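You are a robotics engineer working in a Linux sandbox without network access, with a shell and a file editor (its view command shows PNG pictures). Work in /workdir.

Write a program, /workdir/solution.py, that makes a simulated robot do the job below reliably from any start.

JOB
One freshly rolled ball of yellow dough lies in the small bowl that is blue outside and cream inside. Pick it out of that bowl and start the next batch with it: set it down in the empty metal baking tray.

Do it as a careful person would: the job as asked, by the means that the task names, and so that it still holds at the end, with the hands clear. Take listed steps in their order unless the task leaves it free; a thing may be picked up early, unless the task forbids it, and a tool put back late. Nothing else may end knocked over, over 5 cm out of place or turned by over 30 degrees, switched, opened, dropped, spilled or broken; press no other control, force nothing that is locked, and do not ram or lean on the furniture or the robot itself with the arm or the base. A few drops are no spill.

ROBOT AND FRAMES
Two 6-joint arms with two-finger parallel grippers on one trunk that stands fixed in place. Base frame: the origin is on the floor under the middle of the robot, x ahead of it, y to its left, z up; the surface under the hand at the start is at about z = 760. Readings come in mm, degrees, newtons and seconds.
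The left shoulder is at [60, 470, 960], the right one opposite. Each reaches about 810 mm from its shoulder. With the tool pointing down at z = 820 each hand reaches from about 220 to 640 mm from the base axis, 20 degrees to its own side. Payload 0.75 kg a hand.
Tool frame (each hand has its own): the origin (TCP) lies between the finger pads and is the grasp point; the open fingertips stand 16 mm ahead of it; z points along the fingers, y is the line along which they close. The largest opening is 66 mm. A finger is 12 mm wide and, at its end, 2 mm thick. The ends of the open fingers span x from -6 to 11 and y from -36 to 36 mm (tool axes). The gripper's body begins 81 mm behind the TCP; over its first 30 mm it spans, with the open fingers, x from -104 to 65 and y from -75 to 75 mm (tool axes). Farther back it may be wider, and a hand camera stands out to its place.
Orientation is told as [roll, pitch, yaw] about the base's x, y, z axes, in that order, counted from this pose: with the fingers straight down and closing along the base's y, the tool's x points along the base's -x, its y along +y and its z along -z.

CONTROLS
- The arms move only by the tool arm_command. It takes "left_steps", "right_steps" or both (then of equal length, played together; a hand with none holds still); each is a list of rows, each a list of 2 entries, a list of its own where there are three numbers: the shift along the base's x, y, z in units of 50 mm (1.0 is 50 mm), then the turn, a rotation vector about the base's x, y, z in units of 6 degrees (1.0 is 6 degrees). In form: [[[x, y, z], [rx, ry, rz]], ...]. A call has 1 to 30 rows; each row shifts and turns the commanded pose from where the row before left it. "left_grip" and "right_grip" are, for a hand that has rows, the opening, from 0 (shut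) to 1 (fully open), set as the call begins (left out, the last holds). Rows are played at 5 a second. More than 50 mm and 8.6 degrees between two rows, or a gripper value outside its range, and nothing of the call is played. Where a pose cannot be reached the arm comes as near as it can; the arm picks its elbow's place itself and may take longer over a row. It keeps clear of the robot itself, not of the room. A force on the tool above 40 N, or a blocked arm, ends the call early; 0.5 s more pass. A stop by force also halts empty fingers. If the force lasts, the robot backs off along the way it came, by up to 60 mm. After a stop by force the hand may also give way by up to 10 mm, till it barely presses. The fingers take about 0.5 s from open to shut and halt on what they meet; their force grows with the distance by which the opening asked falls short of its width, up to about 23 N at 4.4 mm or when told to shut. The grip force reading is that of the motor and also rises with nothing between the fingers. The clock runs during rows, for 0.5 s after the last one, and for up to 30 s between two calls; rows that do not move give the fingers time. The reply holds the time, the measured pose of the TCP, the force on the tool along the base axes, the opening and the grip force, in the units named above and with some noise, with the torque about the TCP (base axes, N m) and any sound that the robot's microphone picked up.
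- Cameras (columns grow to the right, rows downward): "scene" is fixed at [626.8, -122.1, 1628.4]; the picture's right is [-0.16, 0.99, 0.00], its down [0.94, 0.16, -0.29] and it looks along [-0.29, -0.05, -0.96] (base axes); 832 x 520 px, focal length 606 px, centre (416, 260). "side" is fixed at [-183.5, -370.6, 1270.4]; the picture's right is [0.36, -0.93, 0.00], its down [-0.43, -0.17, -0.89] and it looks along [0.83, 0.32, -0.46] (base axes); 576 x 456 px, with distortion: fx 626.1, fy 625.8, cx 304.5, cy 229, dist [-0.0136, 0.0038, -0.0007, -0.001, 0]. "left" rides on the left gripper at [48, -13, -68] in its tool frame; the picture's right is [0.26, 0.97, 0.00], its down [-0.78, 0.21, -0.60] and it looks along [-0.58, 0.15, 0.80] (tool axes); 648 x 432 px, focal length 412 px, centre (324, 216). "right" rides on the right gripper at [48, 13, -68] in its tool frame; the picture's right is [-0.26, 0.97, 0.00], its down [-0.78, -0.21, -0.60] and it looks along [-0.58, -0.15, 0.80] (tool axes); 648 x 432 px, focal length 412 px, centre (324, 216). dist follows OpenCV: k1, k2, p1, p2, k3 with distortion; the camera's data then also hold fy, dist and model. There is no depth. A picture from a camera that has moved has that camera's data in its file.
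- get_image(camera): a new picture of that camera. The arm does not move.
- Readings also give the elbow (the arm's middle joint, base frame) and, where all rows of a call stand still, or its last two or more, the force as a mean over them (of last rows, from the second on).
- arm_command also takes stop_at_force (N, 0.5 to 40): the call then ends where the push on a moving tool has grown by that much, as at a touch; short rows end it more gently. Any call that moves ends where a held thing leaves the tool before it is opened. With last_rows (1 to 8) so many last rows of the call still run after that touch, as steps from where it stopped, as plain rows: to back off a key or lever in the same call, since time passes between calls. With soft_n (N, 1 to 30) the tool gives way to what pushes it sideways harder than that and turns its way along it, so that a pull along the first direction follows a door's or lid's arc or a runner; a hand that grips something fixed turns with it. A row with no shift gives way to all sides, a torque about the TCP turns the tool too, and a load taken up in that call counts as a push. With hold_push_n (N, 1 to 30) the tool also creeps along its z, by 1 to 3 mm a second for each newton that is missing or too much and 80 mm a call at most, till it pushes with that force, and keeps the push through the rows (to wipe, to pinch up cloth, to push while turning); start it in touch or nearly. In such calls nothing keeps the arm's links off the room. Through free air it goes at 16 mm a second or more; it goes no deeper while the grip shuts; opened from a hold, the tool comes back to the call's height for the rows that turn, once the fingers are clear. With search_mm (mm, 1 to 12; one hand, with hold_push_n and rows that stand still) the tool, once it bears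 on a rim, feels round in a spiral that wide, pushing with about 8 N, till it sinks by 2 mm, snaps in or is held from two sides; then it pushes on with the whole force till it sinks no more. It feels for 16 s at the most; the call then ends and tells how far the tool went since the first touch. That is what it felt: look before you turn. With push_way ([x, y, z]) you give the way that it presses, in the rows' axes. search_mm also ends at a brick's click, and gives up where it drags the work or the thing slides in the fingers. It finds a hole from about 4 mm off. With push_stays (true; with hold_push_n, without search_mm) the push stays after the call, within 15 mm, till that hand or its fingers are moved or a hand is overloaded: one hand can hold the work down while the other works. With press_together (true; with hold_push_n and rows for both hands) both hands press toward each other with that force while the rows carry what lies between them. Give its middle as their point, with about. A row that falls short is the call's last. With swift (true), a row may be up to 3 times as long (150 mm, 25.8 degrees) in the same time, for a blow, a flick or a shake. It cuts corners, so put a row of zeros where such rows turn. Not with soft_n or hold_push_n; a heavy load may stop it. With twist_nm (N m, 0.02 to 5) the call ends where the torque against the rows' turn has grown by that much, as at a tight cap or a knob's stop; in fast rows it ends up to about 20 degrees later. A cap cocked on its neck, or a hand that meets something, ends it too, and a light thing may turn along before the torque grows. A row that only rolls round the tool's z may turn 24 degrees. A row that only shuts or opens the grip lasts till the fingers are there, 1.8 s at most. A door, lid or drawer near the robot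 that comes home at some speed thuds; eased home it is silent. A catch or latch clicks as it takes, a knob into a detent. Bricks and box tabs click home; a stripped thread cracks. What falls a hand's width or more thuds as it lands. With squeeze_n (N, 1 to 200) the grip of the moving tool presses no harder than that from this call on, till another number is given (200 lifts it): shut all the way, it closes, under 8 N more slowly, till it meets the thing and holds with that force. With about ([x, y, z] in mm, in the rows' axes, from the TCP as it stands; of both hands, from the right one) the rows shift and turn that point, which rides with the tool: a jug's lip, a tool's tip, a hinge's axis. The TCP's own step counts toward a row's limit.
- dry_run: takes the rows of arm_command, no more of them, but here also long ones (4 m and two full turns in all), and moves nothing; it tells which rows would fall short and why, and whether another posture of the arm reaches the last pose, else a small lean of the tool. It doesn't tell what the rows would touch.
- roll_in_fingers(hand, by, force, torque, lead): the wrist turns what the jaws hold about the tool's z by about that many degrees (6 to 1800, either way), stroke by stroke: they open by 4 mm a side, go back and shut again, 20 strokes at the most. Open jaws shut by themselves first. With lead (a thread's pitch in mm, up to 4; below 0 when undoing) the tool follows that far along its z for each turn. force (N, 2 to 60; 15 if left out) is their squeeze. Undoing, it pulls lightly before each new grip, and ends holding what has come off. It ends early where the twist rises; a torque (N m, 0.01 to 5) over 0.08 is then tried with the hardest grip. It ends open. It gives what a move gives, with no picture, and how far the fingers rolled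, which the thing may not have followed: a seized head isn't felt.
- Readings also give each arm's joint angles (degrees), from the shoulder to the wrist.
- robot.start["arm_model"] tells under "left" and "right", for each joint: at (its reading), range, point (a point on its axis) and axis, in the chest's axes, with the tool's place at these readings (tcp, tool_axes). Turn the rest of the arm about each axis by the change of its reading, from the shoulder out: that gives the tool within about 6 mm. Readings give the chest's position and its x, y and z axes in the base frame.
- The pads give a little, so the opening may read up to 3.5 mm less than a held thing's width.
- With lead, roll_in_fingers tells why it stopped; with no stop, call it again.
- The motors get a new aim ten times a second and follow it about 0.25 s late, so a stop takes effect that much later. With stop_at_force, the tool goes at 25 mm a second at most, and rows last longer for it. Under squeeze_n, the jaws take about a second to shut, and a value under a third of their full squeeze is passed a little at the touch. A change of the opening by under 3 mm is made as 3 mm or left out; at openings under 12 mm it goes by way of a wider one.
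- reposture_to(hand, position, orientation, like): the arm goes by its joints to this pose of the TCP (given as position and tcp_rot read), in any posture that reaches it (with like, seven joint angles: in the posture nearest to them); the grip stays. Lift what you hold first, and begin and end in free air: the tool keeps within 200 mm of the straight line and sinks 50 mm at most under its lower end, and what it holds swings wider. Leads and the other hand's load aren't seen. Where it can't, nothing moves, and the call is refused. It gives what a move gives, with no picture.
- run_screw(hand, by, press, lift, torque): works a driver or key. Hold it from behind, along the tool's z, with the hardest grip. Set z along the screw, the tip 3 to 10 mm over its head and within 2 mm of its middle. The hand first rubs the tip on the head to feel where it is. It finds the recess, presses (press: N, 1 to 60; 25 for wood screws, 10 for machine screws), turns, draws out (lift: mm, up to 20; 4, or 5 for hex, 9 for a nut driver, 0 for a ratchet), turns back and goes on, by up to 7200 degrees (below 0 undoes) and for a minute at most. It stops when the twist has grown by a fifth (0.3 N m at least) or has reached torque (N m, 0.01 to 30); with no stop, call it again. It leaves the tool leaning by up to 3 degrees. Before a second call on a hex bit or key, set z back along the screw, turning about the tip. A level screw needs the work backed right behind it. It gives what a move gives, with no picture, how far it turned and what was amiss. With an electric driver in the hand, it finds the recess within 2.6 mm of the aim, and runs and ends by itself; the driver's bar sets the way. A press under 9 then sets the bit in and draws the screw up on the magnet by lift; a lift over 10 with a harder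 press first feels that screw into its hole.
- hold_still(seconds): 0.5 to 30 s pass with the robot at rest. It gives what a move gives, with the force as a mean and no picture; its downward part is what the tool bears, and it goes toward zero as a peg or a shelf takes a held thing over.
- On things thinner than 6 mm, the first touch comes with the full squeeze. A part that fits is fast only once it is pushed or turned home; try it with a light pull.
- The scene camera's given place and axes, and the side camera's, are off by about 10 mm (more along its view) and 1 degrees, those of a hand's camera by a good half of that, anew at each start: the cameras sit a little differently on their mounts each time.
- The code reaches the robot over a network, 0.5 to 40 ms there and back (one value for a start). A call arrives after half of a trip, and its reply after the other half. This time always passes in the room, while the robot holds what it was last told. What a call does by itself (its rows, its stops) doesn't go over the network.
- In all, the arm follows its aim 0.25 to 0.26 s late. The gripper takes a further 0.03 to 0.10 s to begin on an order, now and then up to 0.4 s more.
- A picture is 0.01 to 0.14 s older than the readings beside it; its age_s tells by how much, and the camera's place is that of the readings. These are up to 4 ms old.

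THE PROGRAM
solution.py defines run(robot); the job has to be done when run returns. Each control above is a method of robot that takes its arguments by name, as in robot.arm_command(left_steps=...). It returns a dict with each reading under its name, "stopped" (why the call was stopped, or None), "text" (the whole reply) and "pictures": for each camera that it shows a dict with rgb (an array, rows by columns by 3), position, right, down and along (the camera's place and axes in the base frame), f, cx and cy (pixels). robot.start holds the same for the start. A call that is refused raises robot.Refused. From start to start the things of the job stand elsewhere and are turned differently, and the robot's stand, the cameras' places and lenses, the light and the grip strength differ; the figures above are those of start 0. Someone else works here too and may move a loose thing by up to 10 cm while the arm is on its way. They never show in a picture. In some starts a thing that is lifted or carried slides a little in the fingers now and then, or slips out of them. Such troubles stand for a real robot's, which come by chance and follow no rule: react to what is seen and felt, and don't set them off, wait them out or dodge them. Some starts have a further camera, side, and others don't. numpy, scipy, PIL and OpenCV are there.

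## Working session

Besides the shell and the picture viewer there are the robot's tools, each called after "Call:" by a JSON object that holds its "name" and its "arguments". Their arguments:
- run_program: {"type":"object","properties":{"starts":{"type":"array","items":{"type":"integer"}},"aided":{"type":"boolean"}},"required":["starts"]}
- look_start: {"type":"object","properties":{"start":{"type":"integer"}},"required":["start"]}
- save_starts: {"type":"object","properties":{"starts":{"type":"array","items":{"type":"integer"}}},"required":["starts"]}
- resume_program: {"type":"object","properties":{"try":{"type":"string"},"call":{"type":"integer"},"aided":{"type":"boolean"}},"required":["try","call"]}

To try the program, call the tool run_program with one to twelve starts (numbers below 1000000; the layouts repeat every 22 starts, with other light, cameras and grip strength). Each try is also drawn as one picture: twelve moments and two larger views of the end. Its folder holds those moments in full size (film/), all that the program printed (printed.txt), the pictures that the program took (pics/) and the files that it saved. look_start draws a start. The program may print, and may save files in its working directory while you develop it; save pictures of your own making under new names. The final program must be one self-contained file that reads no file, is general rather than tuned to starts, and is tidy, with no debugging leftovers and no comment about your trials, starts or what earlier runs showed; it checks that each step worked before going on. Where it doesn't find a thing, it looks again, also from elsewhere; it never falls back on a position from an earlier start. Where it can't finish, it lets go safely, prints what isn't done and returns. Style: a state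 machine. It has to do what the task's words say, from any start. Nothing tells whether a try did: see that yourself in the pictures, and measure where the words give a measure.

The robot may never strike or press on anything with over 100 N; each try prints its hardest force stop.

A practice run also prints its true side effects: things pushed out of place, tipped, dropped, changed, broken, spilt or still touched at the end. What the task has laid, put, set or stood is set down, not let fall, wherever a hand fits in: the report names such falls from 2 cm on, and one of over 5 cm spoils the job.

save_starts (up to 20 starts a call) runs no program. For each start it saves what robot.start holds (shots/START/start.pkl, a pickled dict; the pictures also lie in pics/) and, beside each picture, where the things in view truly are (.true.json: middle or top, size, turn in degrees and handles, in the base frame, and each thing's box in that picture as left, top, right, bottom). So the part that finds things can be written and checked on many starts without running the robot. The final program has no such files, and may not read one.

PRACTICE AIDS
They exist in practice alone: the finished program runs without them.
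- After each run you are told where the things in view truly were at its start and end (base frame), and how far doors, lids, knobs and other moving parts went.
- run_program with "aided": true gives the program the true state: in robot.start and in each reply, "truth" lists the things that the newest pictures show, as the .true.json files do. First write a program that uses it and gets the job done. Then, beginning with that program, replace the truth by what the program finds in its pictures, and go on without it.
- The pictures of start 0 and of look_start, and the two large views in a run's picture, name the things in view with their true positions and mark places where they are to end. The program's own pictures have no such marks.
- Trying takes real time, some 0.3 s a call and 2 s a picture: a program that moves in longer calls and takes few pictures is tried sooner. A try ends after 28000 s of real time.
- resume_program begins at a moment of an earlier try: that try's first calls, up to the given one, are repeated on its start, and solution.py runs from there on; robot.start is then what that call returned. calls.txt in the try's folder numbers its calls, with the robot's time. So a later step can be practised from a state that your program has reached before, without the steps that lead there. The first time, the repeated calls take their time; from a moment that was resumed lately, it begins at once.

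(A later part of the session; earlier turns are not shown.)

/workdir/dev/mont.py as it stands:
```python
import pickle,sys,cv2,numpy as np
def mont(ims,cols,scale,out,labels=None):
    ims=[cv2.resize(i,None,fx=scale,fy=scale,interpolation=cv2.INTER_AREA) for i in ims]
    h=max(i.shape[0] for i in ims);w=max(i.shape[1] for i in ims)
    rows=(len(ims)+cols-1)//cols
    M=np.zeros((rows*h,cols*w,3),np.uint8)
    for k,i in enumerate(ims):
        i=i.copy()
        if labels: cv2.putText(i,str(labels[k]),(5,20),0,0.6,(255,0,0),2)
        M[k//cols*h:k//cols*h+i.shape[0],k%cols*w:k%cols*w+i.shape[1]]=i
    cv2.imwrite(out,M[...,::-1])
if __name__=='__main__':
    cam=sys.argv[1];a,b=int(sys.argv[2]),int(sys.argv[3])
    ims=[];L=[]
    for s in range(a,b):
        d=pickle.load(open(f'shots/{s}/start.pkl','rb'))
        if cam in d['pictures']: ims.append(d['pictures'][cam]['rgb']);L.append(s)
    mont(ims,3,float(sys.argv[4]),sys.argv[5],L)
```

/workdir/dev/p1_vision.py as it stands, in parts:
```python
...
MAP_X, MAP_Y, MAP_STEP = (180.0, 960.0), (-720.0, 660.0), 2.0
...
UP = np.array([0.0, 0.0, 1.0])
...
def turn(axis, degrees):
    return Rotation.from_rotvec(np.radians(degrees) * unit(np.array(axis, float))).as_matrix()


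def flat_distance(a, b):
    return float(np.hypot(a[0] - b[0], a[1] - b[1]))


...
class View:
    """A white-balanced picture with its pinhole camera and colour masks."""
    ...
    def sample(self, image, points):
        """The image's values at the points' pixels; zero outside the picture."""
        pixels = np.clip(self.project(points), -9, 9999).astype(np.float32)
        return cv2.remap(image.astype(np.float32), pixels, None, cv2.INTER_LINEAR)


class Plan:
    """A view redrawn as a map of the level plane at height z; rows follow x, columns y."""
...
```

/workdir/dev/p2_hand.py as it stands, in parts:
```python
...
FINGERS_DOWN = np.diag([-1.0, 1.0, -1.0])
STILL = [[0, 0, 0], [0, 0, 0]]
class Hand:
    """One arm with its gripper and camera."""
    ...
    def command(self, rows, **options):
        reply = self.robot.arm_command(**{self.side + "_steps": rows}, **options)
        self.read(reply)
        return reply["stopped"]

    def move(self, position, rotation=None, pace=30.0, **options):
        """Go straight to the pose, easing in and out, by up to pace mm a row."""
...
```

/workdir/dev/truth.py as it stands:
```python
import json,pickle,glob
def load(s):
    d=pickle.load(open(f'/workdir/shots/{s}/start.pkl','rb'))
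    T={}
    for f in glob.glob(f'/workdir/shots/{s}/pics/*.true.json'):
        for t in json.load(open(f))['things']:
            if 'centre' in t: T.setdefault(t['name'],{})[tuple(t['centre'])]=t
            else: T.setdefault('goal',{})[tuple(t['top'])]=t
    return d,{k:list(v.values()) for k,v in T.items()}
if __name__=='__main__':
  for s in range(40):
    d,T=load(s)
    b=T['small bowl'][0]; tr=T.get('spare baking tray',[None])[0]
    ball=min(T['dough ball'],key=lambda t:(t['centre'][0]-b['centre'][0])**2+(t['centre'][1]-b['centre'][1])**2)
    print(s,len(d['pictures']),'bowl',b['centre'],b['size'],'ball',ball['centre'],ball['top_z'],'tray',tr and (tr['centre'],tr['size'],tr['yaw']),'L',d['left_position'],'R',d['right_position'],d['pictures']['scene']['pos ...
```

View /workdir/dev/m2.png

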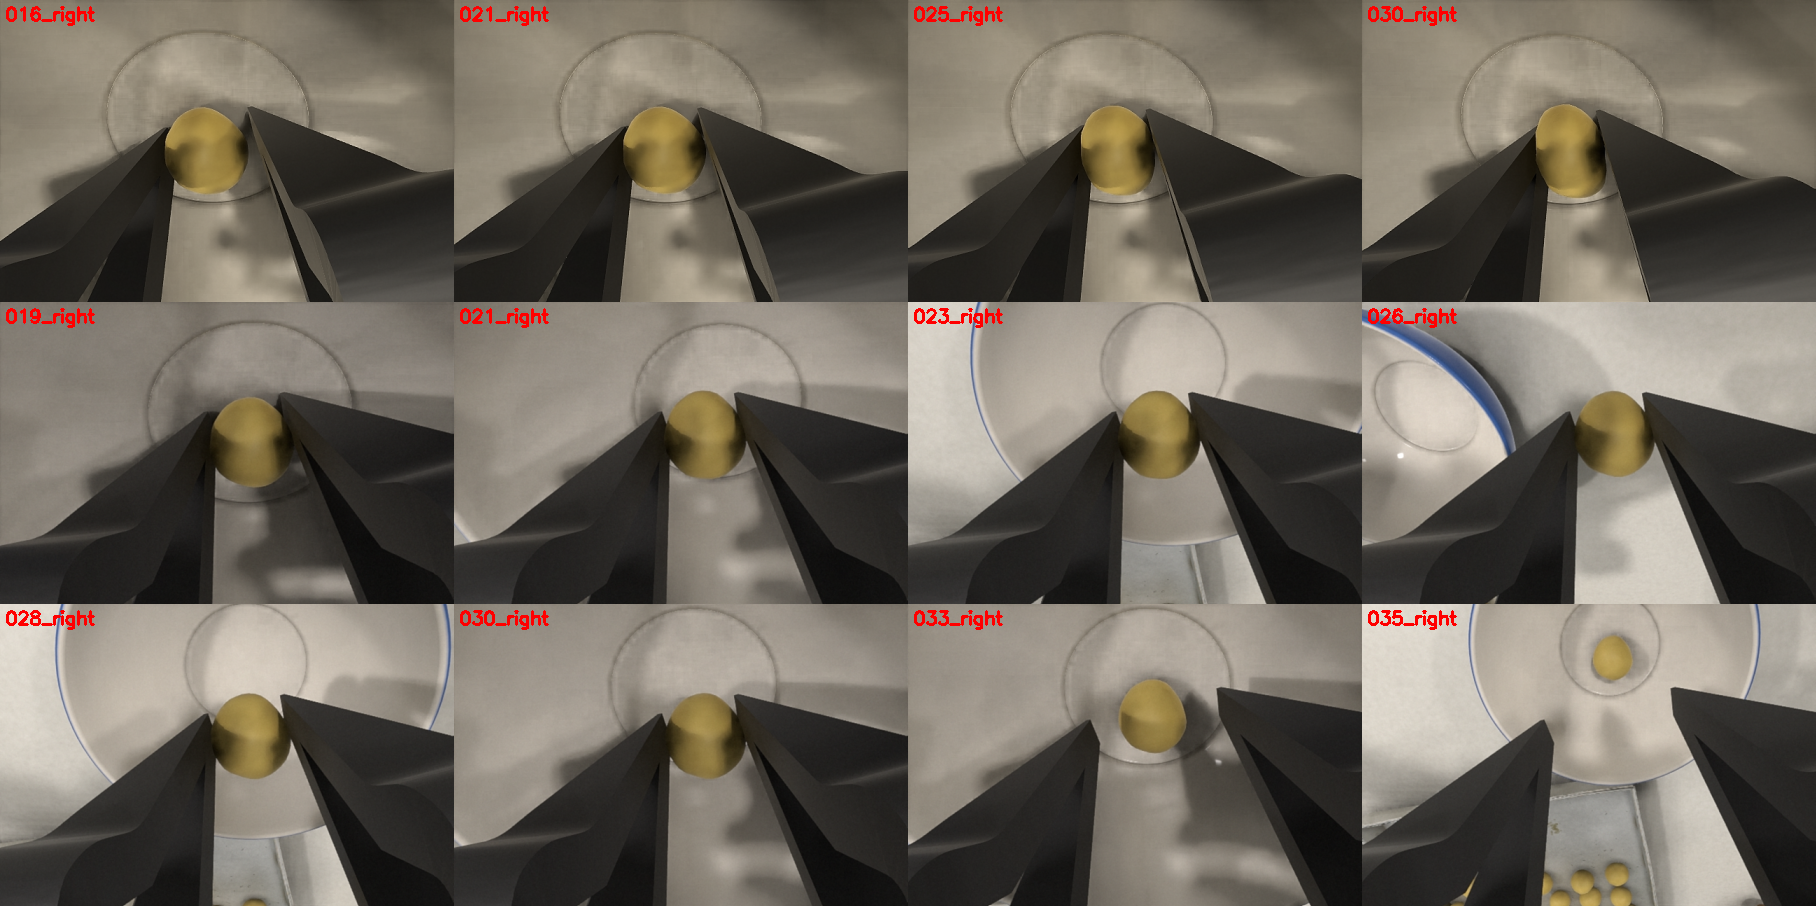

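```bash
cd /workdir; python3 - <<'E'
import sys; sys.path.insert(0,'dev')
from truth import load
from mont import mont
from p1_vision import *
ims=[];L=[]
for s in (0,2,3,4,5,6,10,11,12,15,18,21):
    d,T=load(s);v=View(d['pictures']['scene']);P=Plan(v,760.).points
    im=np.dstack([v.sample(v.rgb[...,k],P) for k in range(3)]);im=(np.clip(im,0,1)*240).astype(np.uint8)
    px=lambda x,y:(int((y-MAP_Y[0])/2),int((x-MAP_X[0])/2))
    for y in (-470,470):
        cv2.circle(im,px(60,y),290,(255,0,0),1);cv2.circle(im,px(60,y),325,(255,150,0),1)
    for x in (250,300,350): cv2.line(im,px(x,-300),px(x,300),(0,160,0),1)
    ims.append(im[::-1,::-1][90:,90:600].copy());L.append(s)
mont(ims,3,1.15,'dev/m1.png',L)
E
```

```text
(no output)
```

View /workdir/dev/m1.png

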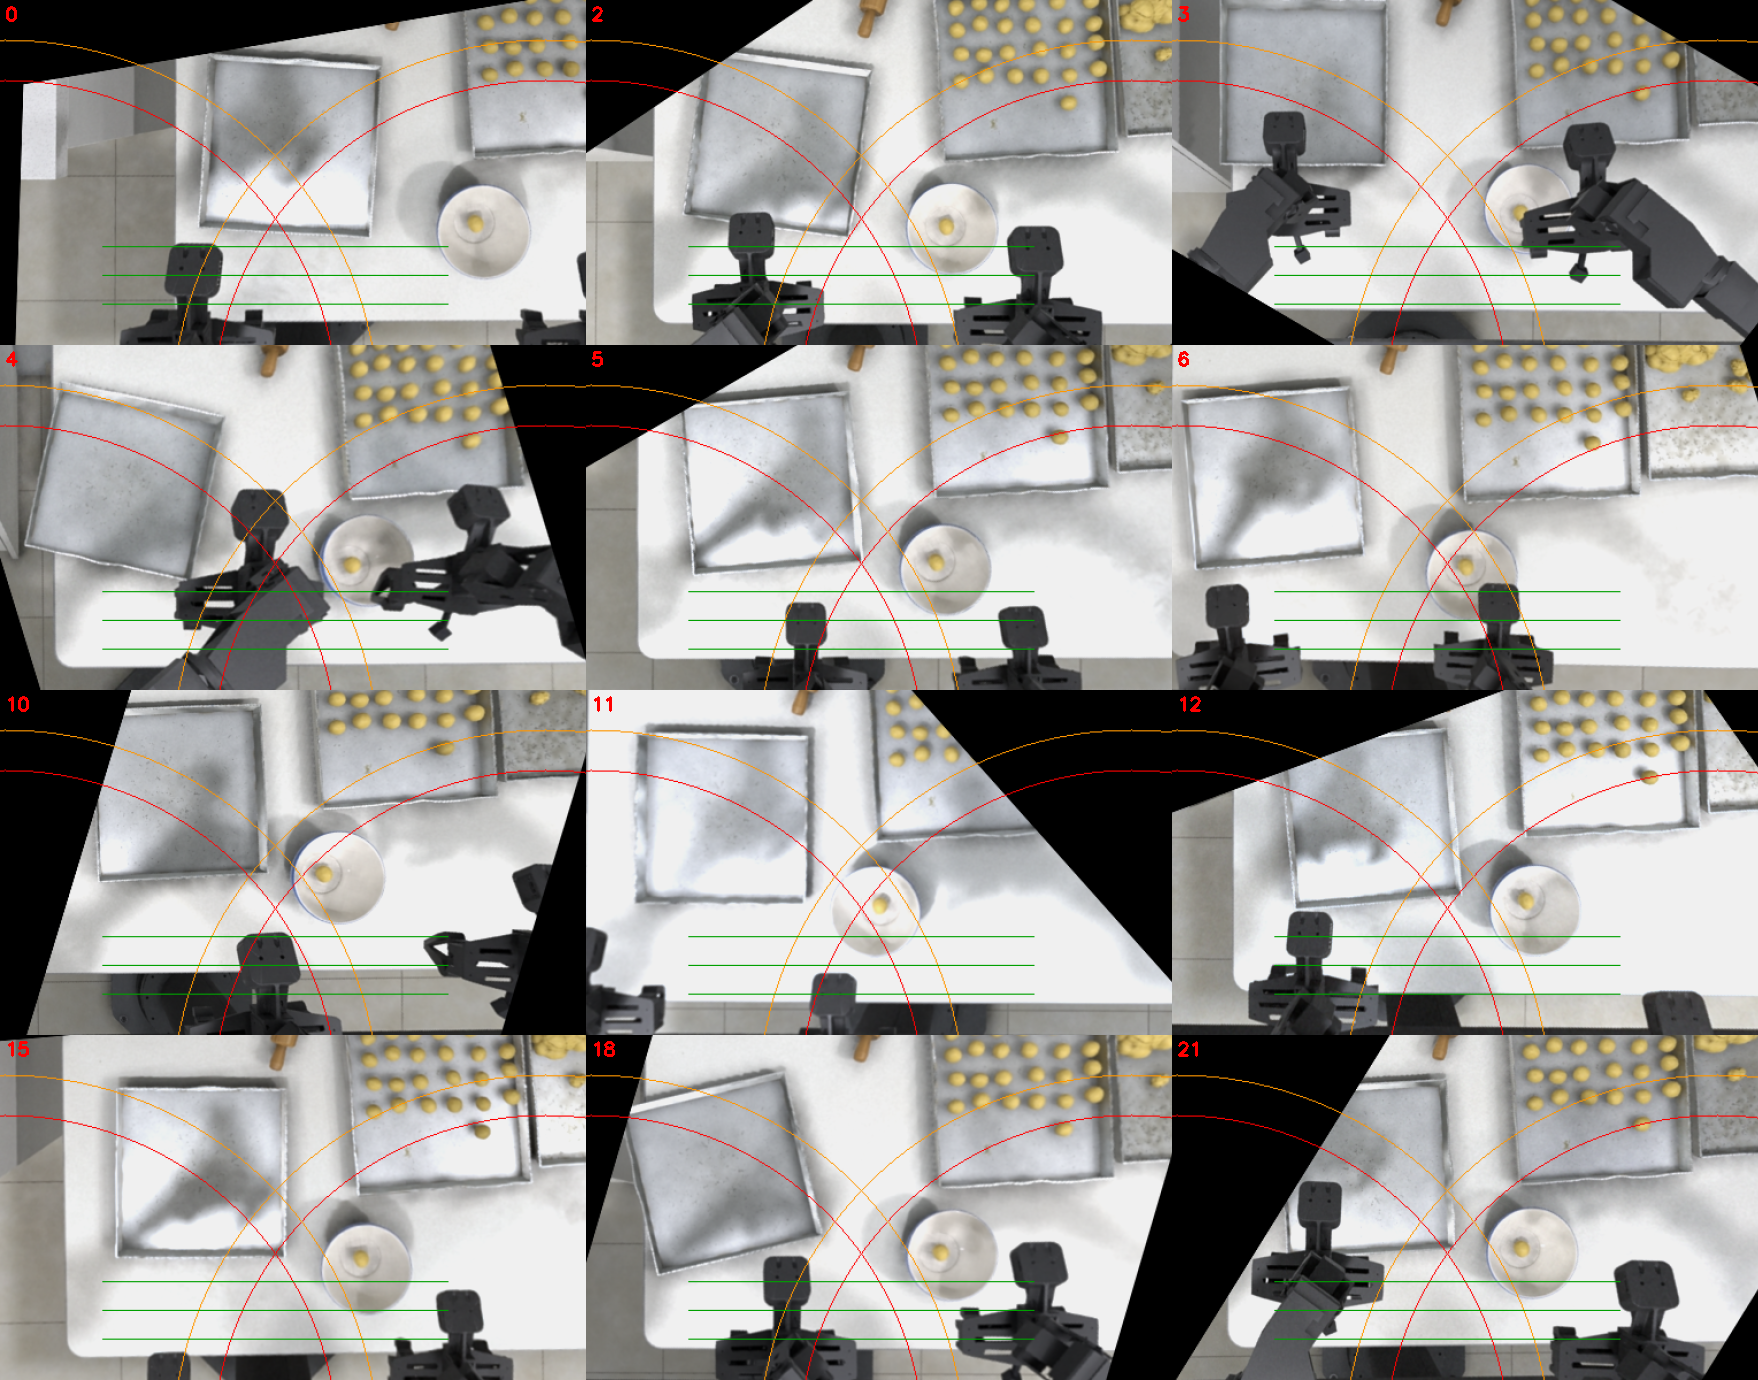

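```bash
cd /workdir; cat >> dev/p2_hand.py <<'E'

    def lean_for(self, point):
        """The least outward lean of the fingers (degrees) that keeps the elbow bent with the TCP there."""
        leans = np.radians(np.arange(0.0, 61.0))
        out = flat_distance(point, self.shoulder) - self.hand_length * np.sin(leans)
        up = point[2] - self.shoulder[2] + self.hand_length * np.cos(leans)
        fits = np.hypot(out, up) <= 0.96 * self.arm_length
        return float(fits.argmax()) if fits.any() else 90.0

    def attitude(self, point, yaw=0.0):
        """Fingers down, turned by yaw and leaning as the point's distance needs."""
        axis = np.cross(np.asarray(point) - self.shoulder, UP)
        return turn(axis, self.lean_for(point)) @ turn(UP, yaw) @ FINGERS_DOWN
E
cat > dev/x1.py <<'E'

def run(robot):
    np.set_printoptions(precision=1,suppress=True,linewidth=200)
    tr=[t for t in robot.start['truth'] if t['name']=='spare baking tray'][0]
    C=np.array(tr.get('centre',tr.get('top')))
    h=Hand(robot,'left');o=Hand(robot,'right')
    o.move([280,-430,1000],FINGERS_DOWN)
    def st(tag): 
        r=h.reply;print(tag,r['t'],h.position,np.array(r['left_tcp_rot']),'F',np.array(r['left_contact_force']),r['stopped'])
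    for P,f in (([C[0],C[1],0],3),([C[0]-60,C[1]+60,0],5),([320,60,0],4)):
        P=np.array(P,float)
        R=h.attitude(P+UP*860)
        h.move(P+UP*870,R,left_grip=22/66);st('above lean %d'%h.lean_for(P+UP*860))
        h.move(P+UP*810,R,pace=15);st('hover')
        for i in range(3):
            s=h.move(P+UP*750,None,pace=4,stop_at_force=f);st('down f=%d'%f)
            if h.position[2]<790: break
        h.command([STILL]*2);st('rest')
        h.move(h.position+UP*90,pace=30);st('up')
E
cat dev/p1_vision.py dev/p2_hand.py dev/x1.py > solution.py
```

```text
(no output)
```

Call:
{"name": "run_program", "arguments": {"starts": [2,14], "aided": true}}

```text
start 2: the program ran to its end; ended at 33 s after 16 calls; force stops 0; side effects: none; picture: runs/006_start2/film.png
truly, at the start (base frame, mm): dough ball middle [400.0, -140.0, 778.0]; spare baking tray top [543.0, 151.0, 763.0], turned -8.0 degrees; small bowl middle [400.0, -140.0, 794.0], turned -90.0 degrees; spare baking tray middle [543.0, 151.0, 774.0], turned -8.0 degrees; dough ball middle [650.0, -166.0, 774.0]; dough ball middle [662.0, -209.0, 773.0]; dough ball middle [614.0, -352.0, 773.0]; dough ball middle [661.0, -261.0, 774.0]
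truly, at the end (base frame, mm): dough ball middle [400.0, -140.0, 778.0]; spare baking tray top [543.0, 151.0, 763.0], turned -8.0 degrees; small bowl middle [400.0, -140.0, 794.0], turned -90.0 degrees; spare baking tray middle [543.0, 151.0, 774.0], turned -8.0 degrees; dough ball middle [650.0, -166.0, 774.0]; dough ball middle [614.0, -352.0, 773.0]; dough ball middle [662.0, -209.0, 773.0]; dough ball middle [699.0, -167.0, 774.0]
truly, parts that move: countertop oven timer dial turns from 0 (shut) to 270 (open) degrees: 0 at the start, 0 to 0 on the way, 0 at the end
above lean 2 5.7 [539.2 152.5 869.8] [-1.5 -1.4  0.1] F [-25.2  16.1  -2.1] None
hover 7.5 [545.6 149.4 815.5] [-1.7 -2.   0.1] F [ 5.  -2.7  4.9] None
down f=3 10.0 [541.9 152.3 789.7] [-0.9 -1.1  0. ] F [-14.9  10.1  -2.1] stopped in row 10 (left hand): the force on the tool changed by as much as was asked; the commanded pose now lies on the row's line, as far along as the tool got
rest 11.0 [541.1 153.7 789.9] [-0.5 -0.9  0. ] F [-13.2   8.6  -3.5] None
up 12.3 [541.  153.4 863.9] [0.3 0.3 0. ] F [-1.7  1.7 -7.2] None
above lean 0 13.6 [486.3 206.6 881.4] [-0.5 -0.6  0. ] F [ 19.  -13.1  -1. ] None
hover 15.5 [484.9 209.7 831.6] [-1.5 -2.2  0.1] F [ 2.7 -2.7  6.3] None
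down f=5 19.9 [483.6 211.7 779.6] [-1.6 -2.4  0.1] F [ 5.3 -3.3  2.1] stopped in row 19 (left hand): the force on the tool changed by as much as was asked; the commanded pose now lies on the row's line, as far along as the tool got
rest 20.8 [483.5 211.7 779.7] [-1.6 -2.4  0.1] F [ 5.  -3.3  1. ] None
up 22.1 [481.5 212.8 854.3] [-0.6 -0.7  0. ] F [-1.6  1.2 -9.2] None
above lean 0 24.6 [325.1  62.3 883.6] [-0.6 -1.8  0. ] F [-6.4 11.4 -3.7] None
hover 26.6 [321.8  57.  820.4] [-0.8 -1.1  0.2] F [ 3.2 -3.1  5.2] None
down f=4 30.4 [320.7  57.5 776.1] [-0.6 -0.9  0.1] F [ 4.8 -6.6  2. ] stopped in row 16 (left hand): the force on the tool changed by as much as was asked; the commanded pose now lies on the row's line, as far along as the tool got
rest 31.3 [320.6  57.6 776.1] [-0.6 -0.9  0.1] F [ 4.2 -7.1  1.2] None
up 32.6 [319.5  59.7 850.3] [ 0.8 -0.1  0.2] F [-1.2  1.8 -8.1] None

start 14: the program ran to its end; ended at 36 s after 18 calls; force stops 0; side effects: none; picture: runs/006_start14/film.png
truly, at the start (base frame, mm): dough ball middle [400.0, -140.0, 778.0]; spare baking tray top [630.0, 232.0, 763.0], turned 73.0 degrees; small bowl middle [400.0, -140.0, 794.0], turned -90.0 degrees; spare baking tray middle [630.0, 232.0, 774.0], turned 73.0 degrees
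truly, at the end (base frame, mm): dough ball middle [400.0, -140.0, 778.0]; spare baking tray top [630.0, 232.0, 763.0], turned 73.0 degrees; small bowl middle [400.0, -140.0, 794.0], turned -90.0 degrees; spare baking tray middle [630.0, 232.0, 774.0], turned 73.0 degrees; dough ball middle [650.0, -166.0, 774.0]; dough ball middle [614.0, -352.0, 773.0]; dough ball middle [662.0, -209.0, 773.0]; dough ball middle [699.0, -167.0, 774.0]
truly, parts that move: countertop oven timer dial turns from 0 (shut) to 270 (open) degrees: 0 at the start, 0 to 0 on the way, 0 at the end
above lean 13 7.5 [626.1 232.5 869.2] [ -5.4 -11.4   0.2] F [-28.   12.1  -2.9] None
hover 9.3 [631.1 231.  814.4] [ -5.6 -12.1   0.7] F [ 0.2 -1.5  5.5] None
down f=3 10.1 [629.5 232.6 810.1] [ -5.3 -11.9   0.9] F [-16.5   7.5  -2.5] stopped in row 1 (left hand): the force on the tool changed by as much as was asked; the commanded pose now lies on the row's line, as far along as the tool got
down f=3 11.2 [631.7 231.7 812.8] [ -5.5 -12.4   0.9] F [11.8 -4.4  2.4] stopped in row 3 (left hand): the force on the tool changed by as much as was asked; the commanded pose now lies on the row's line, as far along as the tool got
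down f=3 12.8 [631.8 231.5 814. ] [ -5.5 -12.4   0.9] F [-21.   10.3  -1.1] stopped in row 5 (left hand): the force on the tool changed by as much as was asked; the commanded pose now lies on the row's line, as far along as the tool got
rest 13.8 [631.8 231.4 814. ] [ -5.4 -12.4   0.9] F [10.5 -3.3  1.4] None
up 15.1 [630.5 232.1 880.9] [ -4.6 -10.5   0.7] F [-1.3  0.  -7.7] None
above lean 0 16.4 [572.4 288.2 881.8] [-0.8 -0.7  0. ] F [25.9 -9.7 -1.3] None
hover 18.4 [571.4 291.  834.6] [-0.8 -2.2 -0.1] F [ 4.4 -2.   5.3] None
down f=5 22.2 [570.6 291.4 786.4] [-0.7 -2.1 -0.1] F [ 8.9 -4.1 -1.5] stopped in row 17 (left hand): the force on the tool changed by as much as was asked; the commanded pose now lies on the row's line, as far along as the tool got
rest 23.2 [570.4 291.4 786.4] [-0.7 -2.1 -0.1] F [ 8.  -3.5 -3.1] None
up 24.5 [568.1 292.7 860.5] [-0.1 -0.4 -0.1] F [-1.3  0.2 -8.1] None
above lean 0 28.1 [325.9  61.6 891.4] [ 0.  -2.   0.1] F [-7.7 13.4 -2.9] None
hover 30.2 [321.4  57.3 819.5] [-0.7 -1.2  0.1] F [ 2.5 -2.3  6.5] None
down f=4 33.9 [320.5  58.6 778.8] [-0.8 -1.2 -0.1] F [ 3.9 -5.4  2.2] stopped in row 16 (left hand): the force on the tool changed by as much as was asked; the commanded pose now lies on the row's line, as far along as the tool got
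rest 34.8 [320.4  58.7 778.8] [-0.8 -1.2 -0.1] F [ 3.7 -4.8  2.3] None
up 36.1 [319.6  60.6 852.8] [ 0.7 -0.3  0.1] F [ 0.2  1.6 -8.3] None
```

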